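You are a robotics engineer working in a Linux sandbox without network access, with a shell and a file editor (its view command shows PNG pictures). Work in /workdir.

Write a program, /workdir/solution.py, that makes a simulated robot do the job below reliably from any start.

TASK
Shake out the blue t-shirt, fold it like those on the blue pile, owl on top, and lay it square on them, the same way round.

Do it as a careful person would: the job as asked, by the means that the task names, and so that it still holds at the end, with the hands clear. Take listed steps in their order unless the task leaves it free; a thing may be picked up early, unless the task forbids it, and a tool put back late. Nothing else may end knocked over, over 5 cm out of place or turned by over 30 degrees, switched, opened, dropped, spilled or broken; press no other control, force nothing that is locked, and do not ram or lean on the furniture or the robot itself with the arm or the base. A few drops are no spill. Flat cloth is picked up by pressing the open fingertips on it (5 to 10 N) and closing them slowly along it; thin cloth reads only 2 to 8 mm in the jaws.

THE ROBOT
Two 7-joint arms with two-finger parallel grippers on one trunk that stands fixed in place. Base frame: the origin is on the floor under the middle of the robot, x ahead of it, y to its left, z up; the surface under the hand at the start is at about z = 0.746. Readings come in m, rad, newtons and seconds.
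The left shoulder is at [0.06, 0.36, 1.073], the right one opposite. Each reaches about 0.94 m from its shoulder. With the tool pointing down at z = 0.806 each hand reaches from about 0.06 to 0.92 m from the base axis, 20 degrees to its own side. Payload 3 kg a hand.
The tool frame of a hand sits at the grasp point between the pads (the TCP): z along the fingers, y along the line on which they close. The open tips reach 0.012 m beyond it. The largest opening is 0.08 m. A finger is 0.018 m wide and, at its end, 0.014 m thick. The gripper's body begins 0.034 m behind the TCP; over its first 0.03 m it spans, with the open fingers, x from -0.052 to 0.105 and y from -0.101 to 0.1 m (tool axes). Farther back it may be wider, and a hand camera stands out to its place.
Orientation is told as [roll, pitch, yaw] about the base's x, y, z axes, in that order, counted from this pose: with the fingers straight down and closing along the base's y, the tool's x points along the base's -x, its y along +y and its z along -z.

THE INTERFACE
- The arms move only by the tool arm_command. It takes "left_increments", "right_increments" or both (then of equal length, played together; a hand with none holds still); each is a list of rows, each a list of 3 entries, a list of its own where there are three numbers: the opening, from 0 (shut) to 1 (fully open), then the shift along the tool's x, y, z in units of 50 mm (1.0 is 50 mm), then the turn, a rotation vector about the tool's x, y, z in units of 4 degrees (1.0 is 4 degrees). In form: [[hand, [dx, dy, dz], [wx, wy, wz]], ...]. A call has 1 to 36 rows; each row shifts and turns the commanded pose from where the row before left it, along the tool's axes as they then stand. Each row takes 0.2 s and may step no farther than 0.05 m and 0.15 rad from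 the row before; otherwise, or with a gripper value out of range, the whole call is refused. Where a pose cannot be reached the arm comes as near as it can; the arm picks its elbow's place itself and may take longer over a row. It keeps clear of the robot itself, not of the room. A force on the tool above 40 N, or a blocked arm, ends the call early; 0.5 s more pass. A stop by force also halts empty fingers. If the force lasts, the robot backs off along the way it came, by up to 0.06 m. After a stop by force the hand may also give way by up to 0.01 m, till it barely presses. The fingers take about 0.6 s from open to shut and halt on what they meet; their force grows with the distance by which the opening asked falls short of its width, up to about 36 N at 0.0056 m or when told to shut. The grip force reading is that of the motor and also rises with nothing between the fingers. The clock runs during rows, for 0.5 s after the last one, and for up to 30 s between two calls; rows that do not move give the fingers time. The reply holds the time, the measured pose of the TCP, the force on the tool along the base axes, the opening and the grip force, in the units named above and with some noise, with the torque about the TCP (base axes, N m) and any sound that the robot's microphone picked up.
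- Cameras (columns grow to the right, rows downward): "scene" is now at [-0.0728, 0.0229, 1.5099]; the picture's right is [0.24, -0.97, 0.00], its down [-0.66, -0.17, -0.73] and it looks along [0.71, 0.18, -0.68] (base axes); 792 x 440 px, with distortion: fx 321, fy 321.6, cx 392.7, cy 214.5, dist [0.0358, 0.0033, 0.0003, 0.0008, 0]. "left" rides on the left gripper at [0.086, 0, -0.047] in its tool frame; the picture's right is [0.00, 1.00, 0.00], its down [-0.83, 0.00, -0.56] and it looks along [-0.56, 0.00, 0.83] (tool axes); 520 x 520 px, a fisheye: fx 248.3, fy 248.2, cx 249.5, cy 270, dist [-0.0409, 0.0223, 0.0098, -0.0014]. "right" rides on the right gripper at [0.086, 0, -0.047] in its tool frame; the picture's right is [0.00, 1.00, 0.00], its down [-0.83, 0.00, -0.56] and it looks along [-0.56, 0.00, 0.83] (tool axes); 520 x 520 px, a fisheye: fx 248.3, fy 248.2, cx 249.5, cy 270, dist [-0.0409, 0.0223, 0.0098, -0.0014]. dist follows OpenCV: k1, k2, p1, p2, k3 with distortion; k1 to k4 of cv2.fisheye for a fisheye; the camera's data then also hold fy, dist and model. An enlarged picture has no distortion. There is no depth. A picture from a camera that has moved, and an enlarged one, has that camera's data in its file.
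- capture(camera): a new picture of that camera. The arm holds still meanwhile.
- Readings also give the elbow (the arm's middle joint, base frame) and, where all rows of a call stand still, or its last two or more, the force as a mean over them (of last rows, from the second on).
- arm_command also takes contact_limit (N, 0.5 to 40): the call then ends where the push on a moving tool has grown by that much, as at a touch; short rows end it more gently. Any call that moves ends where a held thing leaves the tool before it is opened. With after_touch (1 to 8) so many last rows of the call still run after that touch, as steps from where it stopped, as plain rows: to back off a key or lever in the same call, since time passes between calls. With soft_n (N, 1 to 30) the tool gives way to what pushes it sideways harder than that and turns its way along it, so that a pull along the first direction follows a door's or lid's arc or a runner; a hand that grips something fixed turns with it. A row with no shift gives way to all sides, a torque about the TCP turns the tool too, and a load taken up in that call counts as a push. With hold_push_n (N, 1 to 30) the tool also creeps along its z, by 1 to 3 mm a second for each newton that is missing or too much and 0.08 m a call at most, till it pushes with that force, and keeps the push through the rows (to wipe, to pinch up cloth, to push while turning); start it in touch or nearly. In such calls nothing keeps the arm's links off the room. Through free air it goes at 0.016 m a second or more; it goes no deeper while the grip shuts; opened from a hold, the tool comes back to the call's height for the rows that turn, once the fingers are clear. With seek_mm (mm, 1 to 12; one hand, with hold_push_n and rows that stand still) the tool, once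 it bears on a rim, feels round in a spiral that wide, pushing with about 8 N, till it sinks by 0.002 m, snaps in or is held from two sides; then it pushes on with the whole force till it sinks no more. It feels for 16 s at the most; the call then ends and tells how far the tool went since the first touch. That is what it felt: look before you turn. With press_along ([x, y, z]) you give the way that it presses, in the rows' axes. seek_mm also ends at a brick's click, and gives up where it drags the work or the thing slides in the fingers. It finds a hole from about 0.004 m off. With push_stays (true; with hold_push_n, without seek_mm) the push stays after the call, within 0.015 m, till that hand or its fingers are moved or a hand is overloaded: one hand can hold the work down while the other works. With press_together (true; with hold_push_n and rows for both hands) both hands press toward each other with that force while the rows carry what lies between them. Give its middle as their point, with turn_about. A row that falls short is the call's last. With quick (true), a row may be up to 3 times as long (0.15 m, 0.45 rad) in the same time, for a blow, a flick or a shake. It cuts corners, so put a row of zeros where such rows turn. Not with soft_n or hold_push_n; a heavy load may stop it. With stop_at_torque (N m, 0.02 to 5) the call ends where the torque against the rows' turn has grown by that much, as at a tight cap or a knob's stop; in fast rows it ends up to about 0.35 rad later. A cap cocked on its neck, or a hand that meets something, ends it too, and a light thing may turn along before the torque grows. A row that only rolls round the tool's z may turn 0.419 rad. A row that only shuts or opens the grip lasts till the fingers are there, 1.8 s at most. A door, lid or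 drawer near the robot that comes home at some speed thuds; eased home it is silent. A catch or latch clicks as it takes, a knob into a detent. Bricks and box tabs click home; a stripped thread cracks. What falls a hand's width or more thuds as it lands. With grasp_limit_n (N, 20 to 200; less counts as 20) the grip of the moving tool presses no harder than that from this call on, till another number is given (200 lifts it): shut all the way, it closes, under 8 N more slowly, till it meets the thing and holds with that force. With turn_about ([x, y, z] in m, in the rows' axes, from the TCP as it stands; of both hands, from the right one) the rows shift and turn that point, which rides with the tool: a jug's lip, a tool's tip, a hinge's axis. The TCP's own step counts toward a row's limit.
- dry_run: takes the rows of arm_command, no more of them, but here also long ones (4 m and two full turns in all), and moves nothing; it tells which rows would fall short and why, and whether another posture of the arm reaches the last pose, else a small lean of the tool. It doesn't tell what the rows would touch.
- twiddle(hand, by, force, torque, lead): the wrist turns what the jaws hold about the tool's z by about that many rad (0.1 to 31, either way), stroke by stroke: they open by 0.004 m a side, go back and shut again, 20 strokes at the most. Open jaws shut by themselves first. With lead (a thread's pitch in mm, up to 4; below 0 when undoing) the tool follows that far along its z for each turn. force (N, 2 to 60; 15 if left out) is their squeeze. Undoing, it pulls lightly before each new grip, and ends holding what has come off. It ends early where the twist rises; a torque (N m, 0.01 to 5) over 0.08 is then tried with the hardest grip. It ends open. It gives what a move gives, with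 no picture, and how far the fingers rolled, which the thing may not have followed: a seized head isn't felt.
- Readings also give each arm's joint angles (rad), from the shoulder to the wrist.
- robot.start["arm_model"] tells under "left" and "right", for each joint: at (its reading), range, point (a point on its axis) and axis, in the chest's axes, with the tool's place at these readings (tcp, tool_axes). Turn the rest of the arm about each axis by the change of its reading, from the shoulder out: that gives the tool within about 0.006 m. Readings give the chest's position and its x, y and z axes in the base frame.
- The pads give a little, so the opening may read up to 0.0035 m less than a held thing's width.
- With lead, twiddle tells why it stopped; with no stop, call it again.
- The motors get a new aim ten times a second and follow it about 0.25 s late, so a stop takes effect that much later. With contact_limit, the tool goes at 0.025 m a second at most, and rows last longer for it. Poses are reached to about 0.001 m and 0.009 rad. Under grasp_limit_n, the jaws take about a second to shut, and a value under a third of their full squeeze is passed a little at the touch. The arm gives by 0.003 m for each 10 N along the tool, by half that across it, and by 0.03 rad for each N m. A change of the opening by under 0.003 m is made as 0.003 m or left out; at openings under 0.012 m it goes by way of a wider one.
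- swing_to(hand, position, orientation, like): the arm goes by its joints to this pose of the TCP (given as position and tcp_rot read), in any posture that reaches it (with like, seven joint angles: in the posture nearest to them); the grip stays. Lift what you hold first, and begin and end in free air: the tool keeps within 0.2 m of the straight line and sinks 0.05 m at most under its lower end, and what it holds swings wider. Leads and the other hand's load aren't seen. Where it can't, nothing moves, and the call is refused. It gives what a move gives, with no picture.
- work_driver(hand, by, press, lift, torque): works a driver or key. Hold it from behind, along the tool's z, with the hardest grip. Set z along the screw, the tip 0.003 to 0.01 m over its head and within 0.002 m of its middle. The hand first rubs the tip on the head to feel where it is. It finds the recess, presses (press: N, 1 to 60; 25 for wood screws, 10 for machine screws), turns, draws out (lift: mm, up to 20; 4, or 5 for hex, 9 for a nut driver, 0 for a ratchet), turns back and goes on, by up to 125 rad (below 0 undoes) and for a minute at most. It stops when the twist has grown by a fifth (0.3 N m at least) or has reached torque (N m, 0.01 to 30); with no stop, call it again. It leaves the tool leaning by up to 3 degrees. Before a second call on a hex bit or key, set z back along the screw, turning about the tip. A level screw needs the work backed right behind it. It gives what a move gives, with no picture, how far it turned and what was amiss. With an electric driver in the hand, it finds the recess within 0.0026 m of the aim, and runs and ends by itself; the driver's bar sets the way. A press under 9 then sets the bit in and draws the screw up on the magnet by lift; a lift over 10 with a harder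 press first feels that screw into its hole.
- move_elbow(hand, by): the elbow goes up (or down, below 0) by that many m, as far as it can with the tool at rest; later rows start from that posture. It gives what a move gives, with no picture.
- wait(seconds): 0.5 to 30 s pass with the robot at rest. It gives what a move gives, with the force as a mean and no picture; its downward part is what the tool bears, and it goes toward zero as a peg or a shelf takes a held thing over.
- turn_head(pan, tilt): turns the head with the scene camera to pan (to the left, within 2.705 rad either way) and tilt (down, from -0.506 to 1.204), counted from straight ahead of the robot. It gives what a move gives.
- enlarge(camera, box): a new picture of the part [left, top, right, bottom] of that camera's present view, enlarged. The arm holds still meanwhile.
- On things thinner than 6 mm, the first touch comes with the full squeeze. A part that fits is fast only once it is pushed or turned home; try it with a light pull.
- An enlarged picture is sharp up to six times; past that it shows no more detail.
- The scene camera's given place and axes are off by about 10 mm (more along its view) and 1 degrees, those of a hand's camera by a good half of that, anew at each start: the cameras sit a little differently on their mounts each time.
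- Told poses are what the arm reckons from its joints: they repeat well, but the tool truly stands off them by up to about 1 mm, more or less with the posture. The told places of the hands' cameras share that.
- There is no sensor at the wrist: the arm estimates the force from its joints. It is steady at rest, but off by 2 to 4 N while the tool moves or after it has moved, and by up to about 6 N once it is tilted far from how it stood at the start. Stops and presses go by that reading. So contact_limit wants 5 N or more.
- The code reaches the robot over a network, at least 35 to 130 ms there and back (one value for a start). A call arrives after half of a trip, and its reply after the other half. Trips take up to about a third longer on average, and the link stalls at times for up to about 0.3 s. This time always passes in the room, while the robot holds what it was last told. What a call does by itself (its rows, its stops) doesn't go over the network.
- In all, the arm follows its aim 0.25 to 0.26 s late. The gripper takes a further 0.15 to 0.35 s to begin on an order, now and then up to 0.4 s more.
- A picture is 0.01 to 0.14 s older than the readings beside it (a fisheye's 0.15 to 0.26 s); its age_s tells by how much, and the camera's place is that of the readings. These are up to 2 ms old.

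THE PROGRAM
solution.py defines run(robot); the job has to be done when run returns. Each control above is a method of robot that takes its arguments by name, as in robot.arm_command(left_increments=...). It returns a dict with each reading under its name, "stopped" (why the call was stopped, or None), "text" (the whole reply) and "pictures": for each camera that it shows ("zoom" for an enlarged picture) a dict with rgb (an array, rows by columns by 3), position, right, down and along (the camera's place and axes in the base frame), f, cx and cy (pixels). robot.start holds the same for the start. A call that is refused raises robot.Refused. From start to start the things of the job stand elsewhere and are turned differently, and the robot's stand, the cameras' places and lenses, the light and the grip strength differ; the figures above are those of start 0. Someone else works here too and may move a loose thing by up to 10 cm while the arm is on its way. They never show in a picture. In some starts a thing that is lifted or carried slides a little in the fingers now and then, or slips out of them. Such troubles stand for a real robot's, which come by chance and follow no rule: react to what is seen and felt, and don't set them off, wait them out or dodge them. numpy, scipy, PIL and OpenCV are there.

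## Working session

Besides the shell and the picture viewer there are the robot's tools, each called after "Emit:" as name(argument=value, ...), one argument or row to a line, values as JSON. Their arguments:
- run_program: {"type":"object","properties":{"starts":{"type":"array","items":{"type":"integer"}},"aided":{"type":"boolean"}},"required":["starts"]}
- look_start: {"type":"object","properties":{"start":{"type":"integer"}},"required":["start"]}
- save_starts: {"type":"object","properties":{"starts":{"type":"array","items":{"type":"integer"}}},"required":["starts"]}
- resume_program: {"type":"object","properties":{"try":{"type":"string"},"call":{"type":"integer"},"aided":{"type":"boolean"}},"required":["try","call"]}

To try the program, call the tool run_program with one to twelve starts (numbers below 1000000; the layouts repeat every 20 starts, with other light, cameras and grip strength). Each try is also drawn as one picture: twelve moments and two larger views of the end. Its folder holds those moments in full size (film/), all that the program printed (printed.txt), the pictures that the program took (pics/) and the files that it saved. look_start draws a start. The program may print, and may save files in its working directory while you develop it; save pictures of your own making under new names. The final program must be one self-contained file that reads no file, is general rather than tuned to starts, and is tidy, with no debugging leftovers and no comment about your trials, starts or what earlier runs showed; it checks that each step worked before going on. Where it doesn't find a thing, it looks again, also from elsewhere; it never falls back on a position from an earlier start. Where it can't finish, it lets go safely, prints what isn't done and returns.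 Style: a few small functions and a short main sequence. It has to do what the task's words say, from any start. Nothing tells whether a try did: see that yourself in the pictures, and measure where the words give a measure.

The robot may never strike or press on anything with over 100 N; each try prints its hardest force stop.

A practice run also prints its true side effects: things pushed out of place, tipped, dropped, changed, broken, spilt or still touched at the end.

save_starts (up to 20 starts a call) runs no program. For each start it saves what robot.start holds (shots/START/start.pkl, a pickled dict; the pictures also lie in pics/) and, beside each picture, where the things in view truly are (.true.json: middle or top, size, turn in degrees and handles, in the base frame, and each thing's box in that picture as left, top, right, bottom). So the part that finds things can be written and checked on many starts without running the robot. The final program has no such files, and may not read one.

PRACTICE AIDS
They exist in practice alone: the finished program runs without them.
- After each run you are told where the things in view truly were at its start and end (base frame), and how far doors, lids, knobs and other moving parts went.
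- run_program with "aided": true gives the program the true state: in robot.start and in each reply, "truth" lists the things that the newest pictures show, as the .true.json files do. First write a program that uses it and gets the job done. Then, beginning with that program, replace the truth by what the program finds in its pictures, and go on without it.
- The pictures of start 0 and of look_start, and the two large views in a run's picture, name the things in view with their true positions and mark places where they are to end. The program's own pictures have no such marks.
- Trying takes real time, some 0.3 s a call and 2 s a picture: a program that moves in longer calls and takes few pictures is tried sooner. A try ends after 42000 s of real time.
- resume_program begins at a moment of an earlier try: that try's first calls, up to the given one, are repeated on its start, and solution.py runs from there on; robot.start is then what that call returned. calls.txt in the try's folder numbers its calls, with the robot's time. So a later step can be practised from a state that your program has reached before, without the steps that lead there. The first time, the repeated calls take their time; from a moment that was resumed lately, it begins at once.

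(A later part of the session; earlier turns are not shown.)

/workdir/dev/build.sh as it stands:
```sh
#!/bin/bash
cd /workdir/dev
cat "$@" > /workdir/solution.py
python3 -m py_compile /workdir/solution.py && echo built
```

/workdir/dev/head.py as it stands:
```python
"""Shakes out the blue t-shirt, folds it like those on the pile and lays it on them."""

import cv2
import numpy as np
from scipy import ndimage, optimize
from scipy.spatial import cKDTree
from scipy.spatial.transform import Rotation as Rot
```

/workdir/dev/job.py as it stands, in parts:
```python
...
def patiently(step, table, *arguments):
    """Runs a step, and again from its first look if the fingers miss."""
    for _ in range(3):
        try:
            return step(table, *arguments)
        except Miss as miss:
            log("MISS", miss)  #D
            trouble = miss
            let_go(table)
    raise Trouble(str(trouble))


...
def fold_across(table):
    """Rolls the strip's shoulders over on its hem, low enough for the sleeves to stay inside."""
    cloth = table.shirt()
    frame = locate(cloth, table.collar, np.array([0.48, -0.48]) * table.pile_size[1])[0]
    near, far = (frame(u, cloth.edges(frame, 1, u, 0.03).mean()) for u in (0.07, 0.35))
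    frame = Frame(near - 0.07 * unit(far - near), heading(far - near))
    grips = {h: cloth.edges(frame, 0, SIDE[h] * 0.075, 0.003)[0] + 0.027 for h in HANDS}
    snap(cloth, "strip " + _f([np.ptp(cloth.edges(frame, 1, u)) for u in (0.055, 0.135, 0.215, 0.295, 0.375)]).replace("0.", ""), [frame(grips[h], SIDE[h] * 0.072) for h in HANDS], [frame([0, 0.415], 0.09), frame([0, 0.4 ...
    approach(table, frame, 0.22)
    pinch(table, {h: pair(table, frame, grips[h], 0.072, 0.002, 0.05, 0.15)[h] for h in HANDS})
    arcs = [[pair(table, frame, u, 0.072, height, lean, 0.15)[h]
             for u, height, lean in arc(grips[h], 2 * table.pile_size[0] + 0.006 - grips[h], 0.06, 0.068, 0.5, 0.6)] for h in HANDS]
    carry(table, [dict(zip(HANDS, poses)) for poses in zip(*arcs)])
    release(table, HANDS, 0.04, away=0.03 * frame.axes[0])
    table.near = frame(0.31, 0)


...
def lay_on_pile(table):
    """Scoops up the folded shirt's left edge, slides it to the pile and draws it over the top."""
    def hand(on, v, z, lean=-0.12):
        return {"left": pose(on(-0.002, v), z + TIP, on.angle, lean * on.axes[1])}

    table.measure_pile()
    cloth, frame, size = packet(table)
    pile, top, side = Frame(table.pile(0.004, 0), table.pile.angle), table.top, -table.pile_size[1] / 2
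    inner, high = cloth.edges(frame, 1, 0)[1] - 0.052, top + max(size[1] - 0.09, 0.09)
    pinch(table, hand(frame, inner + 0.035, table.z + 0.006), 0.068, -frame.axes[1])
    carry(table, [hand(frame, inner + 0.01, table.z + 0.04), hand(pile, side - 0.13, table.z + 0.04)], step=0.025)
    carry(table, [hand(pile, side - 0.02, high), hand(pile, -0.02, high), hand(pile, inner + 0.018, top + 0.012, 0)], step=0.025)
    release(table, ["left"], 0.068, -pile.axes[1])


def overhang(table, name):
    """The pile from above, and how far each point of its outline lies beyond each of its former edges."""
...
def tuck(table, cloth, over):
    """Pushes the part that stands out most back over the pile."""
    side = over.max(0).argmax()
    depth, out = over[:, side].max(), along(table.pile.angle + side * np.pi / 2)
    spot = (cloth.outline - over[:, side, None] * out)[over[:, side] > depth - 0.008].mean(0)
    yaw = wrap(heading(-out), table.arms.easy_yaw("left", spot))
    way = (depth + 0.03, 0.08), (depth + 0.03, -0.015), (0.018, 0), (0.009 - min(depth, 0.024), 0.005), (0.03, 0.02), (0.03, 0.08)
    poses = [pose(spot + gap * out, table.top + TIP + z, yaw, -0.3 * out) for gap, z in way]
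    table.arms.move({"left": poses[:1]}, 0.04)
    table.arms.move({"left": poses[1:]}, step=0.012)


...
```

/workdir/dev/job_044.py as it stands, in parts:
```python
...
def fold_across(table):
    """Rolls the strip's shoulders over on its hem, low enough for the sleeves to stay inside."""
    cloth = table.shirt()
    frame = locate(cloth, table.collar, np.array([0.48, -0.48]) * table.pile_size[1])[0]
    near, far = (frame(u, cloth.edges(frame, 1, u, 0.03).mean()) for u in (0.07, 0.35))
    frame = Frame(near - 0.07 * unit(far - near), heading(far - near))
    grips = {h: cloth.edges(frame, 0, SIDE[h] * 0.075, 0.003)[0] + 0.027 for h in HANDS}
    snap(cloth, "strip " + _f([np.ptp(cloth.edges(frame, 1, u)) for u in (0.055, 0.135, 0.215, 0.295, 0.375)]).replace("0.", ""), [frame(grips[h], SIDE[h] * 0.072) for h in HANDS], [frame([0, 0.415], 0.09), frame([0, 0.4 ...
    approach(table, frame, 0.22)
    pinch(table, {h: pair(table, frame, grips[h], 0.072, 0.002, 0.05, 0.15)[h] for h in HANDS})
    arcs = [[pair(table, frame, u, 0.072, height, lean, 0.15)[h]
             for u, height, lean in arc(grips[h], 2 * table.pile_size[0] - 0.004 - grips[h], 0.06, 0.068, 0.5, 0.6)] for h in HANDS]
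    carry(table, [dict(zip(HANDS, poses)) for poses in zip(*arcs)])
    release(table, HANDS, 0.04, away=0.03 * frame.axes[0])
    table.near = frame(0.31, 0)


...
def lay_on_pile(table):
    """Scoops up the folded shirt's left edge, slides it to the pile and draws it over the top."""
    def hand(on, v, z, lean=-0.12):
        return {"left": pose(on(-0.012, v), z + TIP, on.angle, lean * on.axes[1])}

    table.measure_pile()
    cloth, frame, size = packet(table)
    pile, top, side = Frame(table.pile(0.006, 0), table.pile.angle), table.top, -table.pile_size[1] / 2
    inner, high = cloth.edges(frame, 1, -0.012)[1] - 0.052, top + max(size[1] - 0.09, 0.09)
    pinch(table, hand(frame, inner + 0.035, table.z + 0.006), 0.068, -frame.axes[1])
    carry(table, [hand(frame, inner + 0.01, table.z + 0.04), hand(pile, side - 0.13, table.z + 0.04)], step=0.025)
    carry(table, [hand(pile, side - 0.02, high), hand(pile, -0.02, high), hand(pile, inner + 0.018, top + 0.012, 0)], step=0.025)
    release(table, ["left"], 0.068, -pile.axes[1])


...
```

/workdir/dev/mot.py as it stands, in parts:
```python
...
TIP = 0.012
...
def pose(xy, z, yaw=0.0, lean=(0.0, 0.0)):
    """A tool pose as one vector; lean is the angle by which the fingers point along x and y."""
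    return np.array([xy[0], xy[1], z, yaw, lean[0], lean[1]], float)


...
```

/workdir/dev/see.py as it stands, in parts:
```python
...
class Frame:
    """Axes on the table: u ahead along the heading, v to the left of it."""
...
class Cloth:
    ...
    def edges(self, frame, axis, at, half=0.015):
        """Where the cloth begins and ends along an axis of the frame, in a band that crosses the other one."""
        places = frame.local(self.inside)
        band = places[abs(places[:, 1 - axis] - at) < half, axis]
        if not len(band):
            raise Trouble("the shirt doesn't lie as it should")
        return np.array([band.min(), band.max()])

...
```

```bash
cd /workdir/runs && grep -E "slip|left the tool|leaves the tool" */log.txt | cut -c1-260; echo; cat 044_start120/printed.txt | tail -20; echo; sed -n 1,200p 044_start120/log.txt | grep -v "^    T" | cut -c1-170 | tail -130
```

```text
014_start25/log.txt:[82 arm 19s t=173] stopped in row 1 (left hand): the held thing left the tool; the commanded pose is now the measured one l:0.331,0.179,0.792 -1.53,-0.04,-0.16 F0,3,-0 w0.0 e1.37 r:0.338,0.032,0.792 1.61,-0.05,0.15 F-3,-1,-0 w2.2 e1.32
016_start43/log.txt:[105 arm 22s t=233] stopped in row 7 (left hand): the held thing left the tool; the commanded pose is now the measured one l:0.379,0.113,0.758 -1.46,0.12,-0.13 F1,1,2 w12.5 e1.31 r:0.398,-0.027,0.758 1.68,0.09,0.16 F0,-1,3 w12.7 e1.31
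016_start43/log.txt:[117 arm 28s t=263] stopped in row 7 (left hand): the held thing left the tool; the commanded pose is now the measured one l:0.384,0.107,0.759 -1.45,0.12,-0.14 F0,-1,1 w12.5 e1.32 r:0.401,-0.032,0.758 1.68,0.09,0.16 F-0,-1,3 w11.8 e1.31
016_start45/log.txt:[103 arm 12s t=228] stopped in row 3 (left hand): the held thing left the tool; the commanded pose is now the measured one l:0.385,0.194,0.820 -1.58,-0.08,-0.15 F2,0,1 w0.0 e1.38 r:0.383,0.050,0.820 1.56,-0.07,0.15 F-2,1,-0 w3.0 e1.32
020_start60/log.txt:[126 arm 51s t=265] stopped in row 7 (left hand): the held thing left the tool; the commanded pose is now the measured one l:0.409,0.266,0.764 -0.06,-0.00,-0.15 F-2,1,4 w14.6 e1.35 q-0.1,0.3,0.4
020_start65/log.txt:[119 arm 45s t=251] stopped in row 7 (left hand): the held thing left the tool; the commanded pose is now the measured one l:0.409,0.156,0.764 -0.01,0.00,-0.15 F-2,2,4 w13.7 e1.34 q0.2,0.4,0.3
020_start68/log.txt:[113 arm 45s t=259] stopped in row 7 (left hand): the held thing left the tool; the commanded pose is now the measured one l:0.400,0.153,0.763 0.00,0.01,-0.16 F-2,-1,4 w14.3 e1.34 q0.3,0.4,0.3
020_start69/log.txt:[128 arm 37s t=264] stopped in row 7 (left hand): the held thing left the tool; the commanded pose is now the measured one l:0.404,0.160,0.765 0.01,0.00,-0.14 F-1,1,5 w12.2 e1.34 q0.2,0.4,0.3
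023_start62/log.txt:[9 arm 30s t=266] stopped in row 7 (left hand): the held thing left the tool; the commanded pose is now the measured one l:0.394,0.164,0.764 -0.00,0.00,-0.12 F1,0,5 w12.3 e1.34 q0.6,0.3,0.0
025_start62/log.txt:[9 arm 27s t=266] stopped in row 7 (left hand): the held thing left the tool; the commanded pose is now the measured one l:0.370,0.170,0.764 0.00,0.00,-0.15 F1,1,4 w14.8 e1.35 q0.8,0.3,-0.0
026_start90/log.txt:[124 arm 41s t=288] stopped in row 7 (left hand): the held thing left the tool; the commanded pose is now the measured one l:0.417,0.142,0.762 -0.03,0.01,-0.12 F-0,1,3 w14.2 e1.33 q0.4,0.4,0.2
026_start91/log.txt:[124 arm 44s t=256] stopped in row 7 (left hand): the held thing left the tool; the commanded pose is now the measured one l:0.414,0.166,0.762 0.05,0.01,-0.12 F-2,2,5 w12.6 e1.34 q0.3,0.4,0.2
027_start100/log.txt:[189 arm 37s t=463] stopped in row 7 (left hand): the held thing left the tool; the commanded pose is now the measured one l:0.393,0.251,0.766 0.04,0.01,-0.12 F-0,2,7 w12.4 e1.35 q-0.0,0.3,0.4
027_start102/log.txt:[193 arm 36s t=472] stopped in row 7 (left hand): the held thing left the tool; the commanded pose is now the measured one l:0.420,0.153,0.765 -0.05,0.00,-0.13 F-2,2,7 w13.0 e1.34 q0.3,0.4,0.2
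027_start96/log.txt:[187 arm 42s t=465] stopped in row 7 (left hand): the held thing left the tool; the commanded pose is now the measured one l:0.401,0.171,0.764 0.02,0.01,-0.12 F-0,1,6 w14.3 e1.33 q-1.8,-0.5,2.5
027_start99/log.txt:[187 arm 42s t=464] stopped in row 7 (left hand): the held thing left the tool; the commanded pose is now the measured one l:0.408,0.145,0.763 -0.02,0.00,-0.13 F-0,2,3 w14.3 e1.34 q0.4,0.4,0.2
035_start113/log.txt:[136 arm 101s t=287] stopped in row 7 (left hand): the held thing left the tool; the commanded pose is now the measured one l:0.409,0.149,0.764 0.00,0.00,-0.13 F0,1,4 w14.7 e1.34 q0.3,0.4,0.2
035_start117/log.txt:[175 arm 65s t=393] stopped in row 7 (left hand): the held thing left the tool; the commanded pose is now the measured one l:0.462,0.160,0.764 -0.00,0.01,-0.12 F0,2,7 w11.8 e1.33 q0.3,0.4,0.1
035_start118/log.txt:[136 arm 78s t=298] stopped in row 7 (left hand): the held thing left the tool; the commanded pose is now the measured one l:0.415,0.147,0.762 0.04,0.00,-0.12 F0,1,4 w13.0 e1.34 q0.3,0.4,0.2
044_start120/log.txt:[136 arm 94s t=296] stopped in row 7 (left hand): the held thing left the tool; the commanded pose is now the measured one l:0.409,0.268,0.761 0.05,0.01,-0.12 F-0,0,4 w14.8 e1.35 q0.0,0.3,0.3
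044_start127/log.txt:[163 arm 97s t=349] stopped in row 7 (left hand): the held thing left the tool; the commanded pose is now the measured one l:0.413,0.144,0.762 0.04,0.00,-0.12 F-0,2,2 w15.4 e1.33 q0.2,0.4,0.3
044_start134/log.txt:[133 arm 91s t=290] stopped in row 7 (left hand): the held thing left the tool; the commanded pose is now the measured one l:0.416,0.146,0.762 0.03,0.01,-0.12 F-2,0,4 w14.4 e1.33 q0.2,0.4,0.3
044_start137/log.txt:[177 arm 51s t=406] stopped in row 7 (left hand): the held thing left the tool; the commanded pose is now the measured one l:0.474,0.160,0.763 -0.01,0.00,-0.12 F-0,2,2 w14.6 e1.33 q0.4,0.4,0.1
047_start148/log.txt:[127 arm 55s t=266] stopped in row 7 (left hand): the held thing left the tool; the commanded pose is now the measured one l:0.419,0.148,0.763 0.00,0.00,-0.12 F-2,3,5 w14.5 e1.34 q0.3,0.4,0.2
047_start150/log.txt:[131 arm 89s t=289] stopped in row 7 (left hand): the held thing left the tool; the commanded pose is now the measured one l:0.419,0.148,0.762 0.02,0.00,-0.12 F-0,1,5 w11.6 e1.34 q0.4,0.4,0.2


[38 arm 37s t=82]  l:0.672,0.090,0.761 -1.72,-0.01,-0.00 F-0,0,-0 w44.3 e1.23 q0.2,0.8,0.2
[39 arm 21s t=83]  l:0.672,0.090,0.861 -1.71,-0.01,-0.00 F-1,-0,0 w44.3 e1.28 q0.2,0.6,0.3
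[40 arm 2s t=87]  l:0.756,0.241,1.073 0.00,-0.22,-0.01 F-0,-0,0 w79.9 e1.25 q0.2,0.7,-0.0
[41 cap 1s t=87] taken
snap 3 heap
[42 arm 3s t=91]  l:0.587,0.386,0.962 -1.27,-0.00,-0.00 F0,0,-1 w79.9 e1.38 q-0.1,0.1,0.0 r:0.698,0.018,0.961 1.87,-0.00,-0.00 F1,-1,1 w79.9 e1.25 q0.5,0.7,0.1
[43 arm 28s t=95]  l:0.611,0.312,0.763 -1.27,-0.00,-0.00 F-0,-3,0 w45.0 e1.29 q0.0,0.6,0.0 r:0.674,0.095,0.762 1.87,0.00,0.00 F1,0,2 w45.0 e1.14 q0.6,1.1,0.1
[44 arm 36s t=96]  l:0.611,0.312,0.756 -1.27,0.00,0.00 F-0,-1,5 w44.8 e1.29 q0.0,0.6,0.0 r:0.674,0.096,0.757 1.87,0.00,0.01 F-0,-1,4 w44.8 e1.13 q0.6,1.1,0.1
[45 arm 38s t=98]  l:0.612,0.312,0.756 -1.27,0.01,0.00 F-1,-1,8 w44.8 e1.29 q0.0,0.6,0.0 r:0.675,0.096,0.756 1.87,0.01,0.01 F-0,-1,7 w44.8 e1.13 q0.6,1.1,0.1
[46 arm 70s t=101]  l:0.612,0.313,0.757 -1.27,0.00,0.00 F1,-1,8 w3.2 e1.29 q0.1,0.6,0.0 r:0.675,0.096,0.756 1.87,0.01,0.01 F1,0,5 w4.7 e1.13 q0.6,1.1,0.1
grab [4.7, 3.2]
[47 arm 57s t=103]  l:0.599,0.352,0.903 -1.27,0.00,0.00 F-1,-1,-1 w3.1 e1.36 q-0.0,0.2,0.1 r:0.687,0.057,0.903 1.87,-0.00,0.00 F-0,-1,1 w4.7 e1.22 q0.5,0.8,0.1
[48 arm 67s t=106]  l:0.679,0.448,1.154 -1.77,-0.01,-0.00 F0,1,-0 w3.1 e1.37 q-0.2,0.2,0.0 r:0.599,0.056,1.155 1.37,-0.00,-0.00 F1,1,0 w4.7 e1.33 q0.6,0.4,0.1
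[49 arm 80s t=109]  l:0.679,0.447,1.135 -1.77,0.00,-0.00 F1,-2,-0 w3.1 e1.37 q-0.2,0.2,0.0 r:0.599,0.055,1.134 1.37,0.00,0.00 F0,-0,2 w4.7 e1.33 q0.6,0.4,0.1
[50 arm 135s t=115]  l:0.445,0.502,0.775 -1.77,-0.00,0.00 F2,-1,-2 w3.1 e1.35 q-0.3,0.3,-0.0 r:0.364,0.098,0.774 1.37,0.00,0.00 F2,1,1 w4.7 e1.30 q0.9,0.5,0.1
[51 arm 35s t=116]  l:0.445,0.501,0.775 -1.77,-0.00,0.00 F2,-1,-2 w49.9 e1.35 q-0.3,0.3,-0.0 r:0.364,0.098,0.774 1.37,0.00,0.00 F2,1,1 w49.9 e1.30 q0.9,0.5,0.1
[52 arm 29s t=118]  l:0.445,0.502,0.874 -1.77,-0.00,0.00 F1,-1,-2 w49.9 e1.39 q-0.4,-0.0,-0.0 r:0.364,0.099,0.874 1.37,0.00,0.00 F0,-0,1 w49.9 e1.35 q0.8,0.3,0.2
[53 arm 2s t=121]  r:0.420,-0.349,1.043 -0.00,-0.00,0.01 F1,-0,-0 w49.9 e1.38 q0.2,-0.6,-0.2
[54 arm 2s t=126]  l:0.600,0.272,1.144 0.00,-0.29,-0.00 F0,0,2 w79.7 e1.37 q-0.1,0.2,0.3
[55 cap 1s t=126] taken
snap 4 lay1
[56 arm 10s t=131]  l:0.694,0.357,0.763 -1.90,0.00,0.00 F1,-2,1 w44.8 e1.25 q-0.3,0.8,0.3 r:0.611,0.117,0.761 1.24,0.00,-0.00 F-0,1,2 w44.8 e1.18 q0.6,1.0,0.1
[57 arm 28s t=132]  l:0.694,0.357,0.756 -1.90,-0.00,0.00 F0,-2,6 w44.8 e1.24 q-0.3,0.8,0.3 r:0.611,0.117,0.758 1.24,-0.00,-0.00 F-1,0,7 w44.8 e1.17 q0.6,1.0,0.1
[58 arm 44s t=134]  l:0.694,0.357,0.757 -1.91,-0.00,-0.00 F-1,-1,6 w3.4 e1.24 q-0.3,0.8,0.3 r:0.611,0.117,0.758 1.24,0.00,-0.00 F-1,0,7 w2.5 e1.18 q0.6,1.0,0.1
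grab [3.4, 2.5]
[59 arm 56s t=137]  l:0.489,0.420,1.051 -1.77,-0.00,0.00 F-1,-2,-1 w3.4 e1.40 q-0.5,-0.3,0.3 r:0.436,0.154,1.053 1.37,-0.00,-0.00 F-0,-0,0 w2.3 e1.35 q0.7,0.3,0.2
[60 arm 39s t=140]  l:0.332,0.452,1.195 -1.77,-0.00,-0.00 F-1,-2,-0 w3.4 e1.34 q-0.5,-0.9,0.1 r:0.278,0.185,1.194 1.37,-0.00,0.00 F-0,0,-1 w2.3 e1.38 q0.8,0.1,0.4
[61 arm 124s t=147]  l:0.761,0.367,0.768 -1.77,0.00,0.00 F1,-2,-0 w3.4 e1.20 q-0.2,0.9,0.2 r:0.707,0.099,0.768 1.37,0.05,0.04 F-1,-1,2 w2.3 e1.11 q0.5,1.2,0.1
[62 arm 26s t=149]  l:0.761,0.367,0.768 -1.77,0.00,0.00 F1,-2,-0 w44.5 e1.20 q-0.2,0.9,0.2 r:0.707,0.099,0.768 1.37,0.05,0.04 F-0,-1,2 w45.4 e1.11 q0.5,1.2,0.1
[63 arm 11s t=150]  l:0.761,0.368,0.868 -1.77,0.00,0.00 F2,-1,-1 w44.5 e1.26 q-0.2,0.7,0.3 r:0.707,0.099,0.866 1.37,0.05,0.03 F2,-0,1 w45.4 e1.17 q0.5,1.0,0.2
[64 arm 2s t=154]  r:0.422,-0.350,1.044 0.00,0.00,0.00 F0,-1,0 w45.4 e1.39 q0.1,-0.6,-0.1
[65 arm 3s t=159]  l:0.601,0.270,1.142 0.01,-0.30,0.00 F-0,-2,0 w79.9 e1.37 q-0.0,0.2,0.2
[66 cap 1s t=159] taken
snap 5 flat 0.006
[67 arm 1s t=160]  l:0.607,0.272,1.143 -0.00,-0.30,-0.00 F1,-3,0 w79.9 e1.37 q-0.0,0.2,0.2
[68 cap 1s t=160] taken
snap 6 side1.0 0.247
[69 arm 7s t=164]  l:0.488,0.514,0.767 -0.18,0.01,0.00 F-0,0,0 w34.9 e1.33 q-0.3,0.4,-0.0
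[70 arm 20s t=166]  l:0.488,0.513,0.757 -0.19,0.00,-0.00 F-2,1,7 w34.9 e1.32 q-0.3,0.4,-0.0
[71 arm 22s t=167]  l:0.489,0.513,0.757 -0.19,0.01,-0.01 F0,0,8 w3.2 e1.32 q-0.3,0.4,-0.0
grab [3.2]
[72 arm 42s t=170]  l:0.440,0.254,0.768 -0.18,0.06,0.35 F1,-0,-0 w3.2 e1.34 q0.7,0.4,-0.4
[73 arm 38s t=172]  l:0.440,0.254,0.768 -0.18,0.06,0.35 F1,0,1 w40.0 e1.34 q0.7,0.4,-0.3
[74 arm 26s t=173]  l:0.440,0.253,0.867 -0.18,0.06,0.35 F2,-2,-1 w40.1 e1.39 q0.7,0.0,-0.3
[75 arm 2s t=176]  l:0.608,0.270,1.143 -0.00,-0.30,0.00 F-1,-0,-1 w79.9 e1.37 q0.5,0.2,-0.4
[76 cap 1s t=176] taken
snap 7 side1.1 0.105
[77 arm 1s t=178]  l:0.605,0.231,1.142 -0.00,-0.30,0.00 F0,-1,2 w79.9 e1.37 q0.5,0.2,-0.4
[78 cap 1s t=178] taken
snap 8 side-1.0 0.244
[79 arm 10s t=182]  l:0.404,0.067,0.767 -0.15,-0.00,-0.00 F-2,-1,-0 w34.9 e1.33 q0.8,0.4,-0.1
[80 arm 36s t=184]  l:0.403,0.067,0.757 -0.15,-0.00,0.00 F0,-2,6 w34.9 e1.32 q0.8,0.4,-0.1
[81 arm 34s t=185]  l:0.404,0.067,0.756 -0.15,-0.00,0.00 F0,-1,4 w2.3 e1.32 q0.8,0.4,-0.1
grab [2.3]
[82 arm 56s t=188]  l:0.445,0.326,0.769 -0.17,-0.05,-0.35 F-1,-1,0 w2.3 e1.35 q-0.0,0.3,0.1
[83 arm 31s t=189]  l:0.445,0.325,0.770 -0.17,-0.05,-0.35 F-1,-2,2 w40.1 e1.35 q-0.0,0.3,0.1
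[84 arm 28s t=190]  l:0.445,0.326,0.869 -0.16,-0.05,-0.35 F1,-1,-1 w40.3 e1.39 q-0.0,-0.0,0.0
[85 arm 2s t=193]  l:0.606,0.230,1.143 0.00,-0.30,0.00 F0,-2,-1 w79.9 e1.37 q0.1,0.2,0.1
[86 cap 1s t=193] taken
snap 9 side-1.1 0.116
[87 arm 15s t=197]  l:0.729,0.145,0.766 -0.13,-0.00,0.00 F-1,1,-0 w34.7 e1.21 q0.2,0.9,0.1
[88 arm 40s t=199]  l:0.729,0.145,0.758 -0.13,-0.00,0.00 F-2,0,6 w34.7 e1.20 q0.2,0.9,0.1
[89 arm 38s t=200]  l:0.729,0.145,0.758 -0.13,-0.00,0.00 F1,-2,5 w5.0 e1.20 q0.2,0.9,0.1
grab [5.0]
[90 arm 60s t=203]  l:0.743,0.188,0.770 -0.13,-0.05,-0.35 F-1,-2,-0 w5.0 e1.20 q-0.1,0.9,0.3
[91 arm 31s t=204]  l:0.743,0.188,0.770 -0.13,-0.05,-0.35 F-1,-2,-0 w40.0 e1.20 q-0.1,0.9,0.3
[92 arm 26s t=206]  l:0.743,0.188,0.870 -0.13,-0.04,-0.35 F-1,0,-0 w40.0 e1.25 q-0.1,0.7,0.4
[93 arm 2s t=209]  l:0.621,0.267,1.143 -0.01,-0.30,0.00 F-0,-2,0 w79.9 e1.36 q-0.1,0.2,0.3
[94 cap 1s t=209] taken
snap 10 side-1.2 0.095
[95 arm 1s t=210]  l:0.626,0.262,1.143 0.00,-0.30,-0.00 F-0,-1,2 w79.9 e1.36 q-0.1,0.3,0.3
[96 cap 1s t=210] taken
snap 11 strip 170,178,182,186,180
[97 arm 2s t=214]  l:0.598,0.458,0.975 -1.17,-0.00,0.00 F-0,-1,-1 w79.9 e1.38 q-0.3,0.1,0.2 r:0.529,0.064,0.974 0.83,-0.00,0.00 F2,0,0 w45.4 e1.34 q0.5,0.4,0.2
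[98 arm 29s t=219]  l:0.403,0.364,0.766 -1.74,0.03,-0.16 F-1,-1,2 w45.0 e1.31 q-1.2,0.5,0.8 r:0.374,0.220,0.765 1.40,0.07,0.13 F-1,1,-1 w45.4 e1.24 q0.8,0.8,0.2
[99 arm 37s t=221]  l:0.403,0.362,0.760 -1.74,0.03,-0.16 F1,-1,0 w45.0 e1.31 q-1.2,0.6,0.8 r:0.376,0.221,0.759 1.40,0.08,0.14 F-1,-0,6 w45.2 e1.24 q0.8,0.8,0.2
[100 arm 41s t=223]  l:0.403,0.362,0.759 -1.74,0.03,-0.15 F0,1,5 w45.0 e1.31 q-1.2,0.6,0.8 r:0.376,0.222,0.759 1.40,0.08,0.14 F-1,-1,7 w45.4 e1.24 q0.8,0.8,0.2
[101 arm 68s t=225]  l:0.403,0.362,0.759 -1.74,0.03,-0.15 F0,-1,5 w4.7 e1.31 q-1.2,0.6,0.7 r:0.376,0.222,0.759 1.41,0.08,0.14 F0,2,7 w6.8 e1.24 q0.8,0.8,0.2
grab [4.7, 6.8]
[102 arm 133s t=230]  l:0.748,0.304,0.820 -1.74,-0.45,-0.07 F-2,-2,1 w4.3 e1.11 q-0.3,1.3,0.8 r:0.728,0.161,0.816 1.40,0.00,0.59 F-2,0,-0 w6.3 e1.08 q0.3,1.3,0.6
[103 arm 51s t=232]  l:0.748,0.303,0.820 -1.74,-0.45,-0.07 F-2,-1,2 w40.3 e1.11 q-0.3,1.3,0.8 r:0.729,0.160,0.816 1.40,0.00,0.59 F-1,0,-0 w40.3 e1.08 q0.3,1.3,0.6
[104 arm 35s t=233]  l:0.778,0.298,0.920 -1.74,-0.30,-0.08 F1,-1,-0 w40.3 e1.16 q-0.4,1.1,0.9 r:0.758,0.154,0.915 1.40,0.11,0.68 F-1,-1,-1 w40.3 e1.13 q0.2,1.2,0.6
[105 arm 20s t=237]  r:0.419,-0.349,1.043 -0.00,-0.00,-0.00 F-0,-1,2 w40.3 e1.37 q-0.4,-0.6,0.4
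[106 arm 3s t=241]  l:0.712,0.246,1.043 0.00,-0.30,-0.00 F1,0,2 w79.9 e1.27 q-0.3,0.7,0.7
[107 cap 1s t=241] taken
[108 swi 1s t=243]  l:0.713,0.245,1.043 0.00,-0.30,0.00 F0,-2,1 w79.9 e1.29 q0.0,0.6,0.2
snap 12 packet 0.245,0.196 0.90
[109 arm 2s t=245]  l:0.735,0.433,0.975 -1.14,-0.00,-0.01 F1,-4,-0 w79.9 e1.31 q-0.3,0.5,0.3 r:0.685,0.037,0.977 0.87,0.00,0.00 F3,0,1 w40.3 e1.24 q0.1,0.8,0.7
[110 arm 15s t=248]  l:0.615,0.325,0.772 -1.69,-0.01,-0.14 F0,-2,-1 w55.1 e1.29 q-0.3,0.6,0.4 r:0.594,0.174,0.772 1.45,0.02,0.15 F0,-1,-0 w55.3 e1.14 q0.3,1.2,0.7
[111 arm 47s t=250]  l:0.616,0.324,0.762 -1.69,-0.00,-0.14 F-1,-1,6 w55.1 e1.28 q-0.3,0.6,0.3 r:0.595,0.176,0.763 1.44,0.02,0.14 F1,-2,4 w55.3 e1.13 q0.3,1.2,0.6
[112 arm 55s t=252]  l:0.616,0.324,0.762 -1.69,-0.00,-0.14 F-0,-0,7 w55.1 e1.28 q-0.3,0.6,0.3 r:0.595,0.176,0.762 1.44,0.03,0.15 F1,-3,6 w55.3 e1.13 q0.3,1.2,0.6
[113 arm 68s t=254]  l:0.617,0.323,0.762 -1.69,-0.01,-0.15 F-0,-0,8 w7.6 e1.28 q-0.3,0.6,0.3 r:0.595,0.177,0.763 1.44,0.02,0.15 F1,0,6 w7.6 e1.13 q0.3,1.2,0.6
grab [7.6, 7.6]
[114 arm 102s t=256]  l:0.318,0.286,0.767 -1.56,-0.15,-0.11 F0,-2,3 w7.4 e1.37 q-0.5,0.2,0.6 r:0.322,0.132,0.766 1.59,-0.00,0.15 F-1,2,1 w7.0 e1.26 q0.3,0.7,0.6
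[115 arm 52s t=258]  l:0.318,0.286,0.768 -1.56,-0.14,-0.11 F-1,-1,4 w54.9 e1.37 q-0.5,0.2,0.6 r:0.322,0.132,0.766 1.59,-0.00,0.15 F-1,1,0 w55.1 e1.26 q0.3,0.7,0.6
[116 arm 32s t=260]  l:0.319,0.286,0.867 -1.56,-0.23,-0.09 F1,-0,0 w55.3 e1.38 q-0.5,-0.4,0.9 r:0.322,0.133,0.866 1.59,-0.00,0.15 F0,-0,-0 w55.1 e1.32 q0.1,0.5,0.9
[117 arm 2s t=263]  r:0.421,-0.350,1.044 0.00,-0.00,0.00 F-0,1,0 w55.1 e1.32 q-2.2,0.9,2.3
[118 swi 2s t=266]  r:0.421,-0.349,1.044 0.00,-0.00,0.00 F1,-0,1 w55.1 e1.16 q-1.7,1.4,2.1
[119 swi 1s t=267]  r:0.421,-0.350,1.044 0.00,-0.00,0.00 F1,-1,0 w55.1 e1.17 q-1.7,1.4,2.1
[120 swi 1s t=268]  r:0.421,-0.350,1.044 0.00,0.00,0.00 F2,-1,1 w55.1 e1.18 q-1.8,1.4,2.1
[121 arm 2s t=272]  l:0.488,0.210,1.042 0.00,-0.30,0.00 F0,-1,-1 w79.9 e1.36 q-1.2,-0.5,1.4
[122 cap 1s t=272] taken
[123 swi 2s t=274]  l:0.488,0.210,1.042 -0.00,-0.30,0.00 F-0,-3,1 w79.9 e1.39 q-0.1,-0.1,0.3
snap 13 packet 0.233,0.198 0.90
COLLAR 0.1790771519435864 [np.float64(0.1650840131526091), np.float64(0.16510855004967712)]
[124 arm 2s t=278]  l:0.477,0.732,1.104 -0.00,-0.30,0.00 F-0,-1,1 w79.9 e1.37 q-0.5,0.2,-0.2
[125 cap 1s t=278] taken
[126 arm 1s t=280]  l:0.477,0.872,1.102 -0.00,-0.30,-0.00 F1,-1,1 w79.9 e1.31 q-0.6,0.5,-0.3
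[127 cap 1s t=280] taken
[128 arm 1s t=281]  l:0.478,0.871,1.102 -0.00,-0.30,-0.00 F1,-1,1 w79.9 e1.31 q-0.6,0.5,-0.3
[129 cap 1s t=281] taken
snap 14 pile 0.223x0.186 0.7793
[130 arm 2s t=285]  l:0.482,0.218,1.041 0.00,-0.30,0.00 F-0,-2,1 w79.9 e1.40 q0.0,-0.1,0.3
[131 cap 1s t=285] taken
snap 15 packet 0.234,0.198 0.89
[132 arm 10s t=288]  l:0.407,0.297,0.771 0.05,0.00,-0.12 F1,0,-0 w68.0 e1.36 q-0.1,0.3,0.3
[133 arm 38s t=290]  l:0.408,0.296,0.760 0.05,0.01,-0.12 F-0,3,2 w68.0 e1.35 q-0.1,0.3,0.3
[134 arm 39s t=292]  l:0.408,0.296,0.760 0.05,0.01,-0.11 F-0,2,6 w67.9 e1.35 q-0.1,0.3,0.3
[135 arm 20s t=292]  l:0.407,0.296,0.760 0.05,0.00,-0.11 F-2,1,6 w68.0 e1.35 q-0.0,0.3,0.3
[136 arm 94s t=296] stopped in row 7 (left hand): the held thing left the tool; the commanded pose is now the measured one l:0.409,0.268,0.761 0.05,0.01,-0.12 F-0,0,4 w14
[137 arm 69s t=298]  l:0.409,0.268,0.762 0.05,0.01,-0.12 F-0,-3,3 w8.8 e1.35 q0.0,0.3,0.3
grab [8.8]
[138 arm 119s t=302]  l:0.415,0.650,0.793 0.01,-0.00,-0.12 F-0,-1,0 w8.6 e1.34 q-0.5,0.4,-0.2
[139 arm 100s t=306]  l:0.410,0.937,0.806 0.02,0.01,0.00 F-1,-2,2 w8.6 e1.25 q-0.8,0.8,-0.3
[140 arm 51s t=308]  l:0.410,0.965,0.804 0.02,0.00,-0.00 F0,-2,-1 w68.6 e1.23 q-0.8,0.8,-0.3
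[141 arm 22s t=309]  l:0.409,0.965,0.903 0.02,0.00,0.00 F1,-1,-2 w68.6 e1.27 q-0.8,0.7,-0.3
[142 arm 2s t=312]  l:0.478,0.871,1.103 -0.00,-0.30,0.00 F0,-2,-0 w79.9 e1.31 q-0.6,0.5,-0.4
[143 cap 1s t=312] taken
snap 16 laid 2,12,4,5 o23,17
[144 arm 2s t=315]  l:0.394,1.010,0.871 -1.56,0.01,-0.29 F1,-1,-0 w40.0 e1.17 q-1.1,1.0,-0.0
```

```bash
cd /workdir/dev && python3 - <<'EOF'
s=open('job.py').read()
s=s.replace("2 * table.pile_size[0] + 0.006 - grips[h]","2 * table.pile_size[0] - 0.004 - grips[h]")
s=s.replace('pose(on(-0.002, v), z + TIP','pose(on(-0.012, v), z + TIP')
s=s.replace("Frame(table.pile(0.004, 0), table.pile.angle)","Frame(table.pile(0.006, 0), table.pile.angle)")
s=s.replace("cloth.edges(frame, 1, 0)[1] - 0.052","cloth.edges(frame, 1, -0.012)[1] - 0.052")
s=s.replace("(0.018, 0), (0.009 - min(depth, 0.024), 0.005)","(0.018, 0.002), (0.009 - min(depth, 0.02), 0.007)")
s=s.replace('''    for _ in range(3):
        cloth, over = overhang(table, "laid")
        if over.max() < 0.01:
            break
        tuck(table, cloth, over)
''','''    before = np.inf
    for _ in range(3):
        cloth, over = overhang(table, "laid")
        if not 0.011 < over.max() < before - 0.002:
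            break
        tuck(table, cloth, over)
        before = over.max()
''')
open('job.py','w').write(s)
EOF
diff job.py job_047.py; ./build.sh head.py mot.py vis.py see.py unf.py dbg.py job.py; cat ../runs/047_start140/printed.txt
```

```text
226c226
<              for u, height, lean in arc(grips[h], 2 * table.pile_size[0] - 0.004 - grips[h], 0.06, 0.068, 0.5, 0.6)] for h in HANDS]
---
>              for u, height, lean in arc(grips[h], 2 * table.pile_size[0] + 0.006 - grips[h], 0.06, 0.068, 0.5, 0.6)] for h in HANDS]
283c283
<         return {"left": pose(on(-0.012, v), z + TIP, on.angle, lean * on.axes[1])}
---
>         return {"left": pose(on(-0.002, v), z + TIP, on.angle, lean * on.axes[1])}
287,288c287,288
<     pile, top, side = Frame(table.pile(0.006, 0), table.pile.angle), table.top, -table.pile_size[1] / 2
<     inner, high = cloth.edges(frame, 1, -0.012)[1] - 0.052, top + max(size[1] - 0.09, 0.09)
---
>     pile, top, side = Frame(table.pile(0.004, 0), table.pile.angle), table.top, -table.pile_size[1] / 2
>     inner, high = cloth.edges(frame, 1, 0)[1] - 0.052, top + max(size[1] - 0.09, 0.09)
310c310
<     way = (depth + 0.03, 0.08), (depth + 0.03, -0.015), (0.018, 0.002), (0.009 - min(depth, 0.02), 0.007), (0.03, 0.02), (0.03, 0.08)
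---
>     way = (depth + 0.03, 0.08), (depth + 0.03, -0.015), (0.018, 0), (0.009 - min(depth, 0.024), 0.005), (0.03, 0.02), (0.03, 0.08)
326d325
<     before = np.inf
329c328
<         if not 0.011 < over.max() < before - 0.002:
---
>         if over.max() < 0.01:
332d330
<         before = over.max()
built
```

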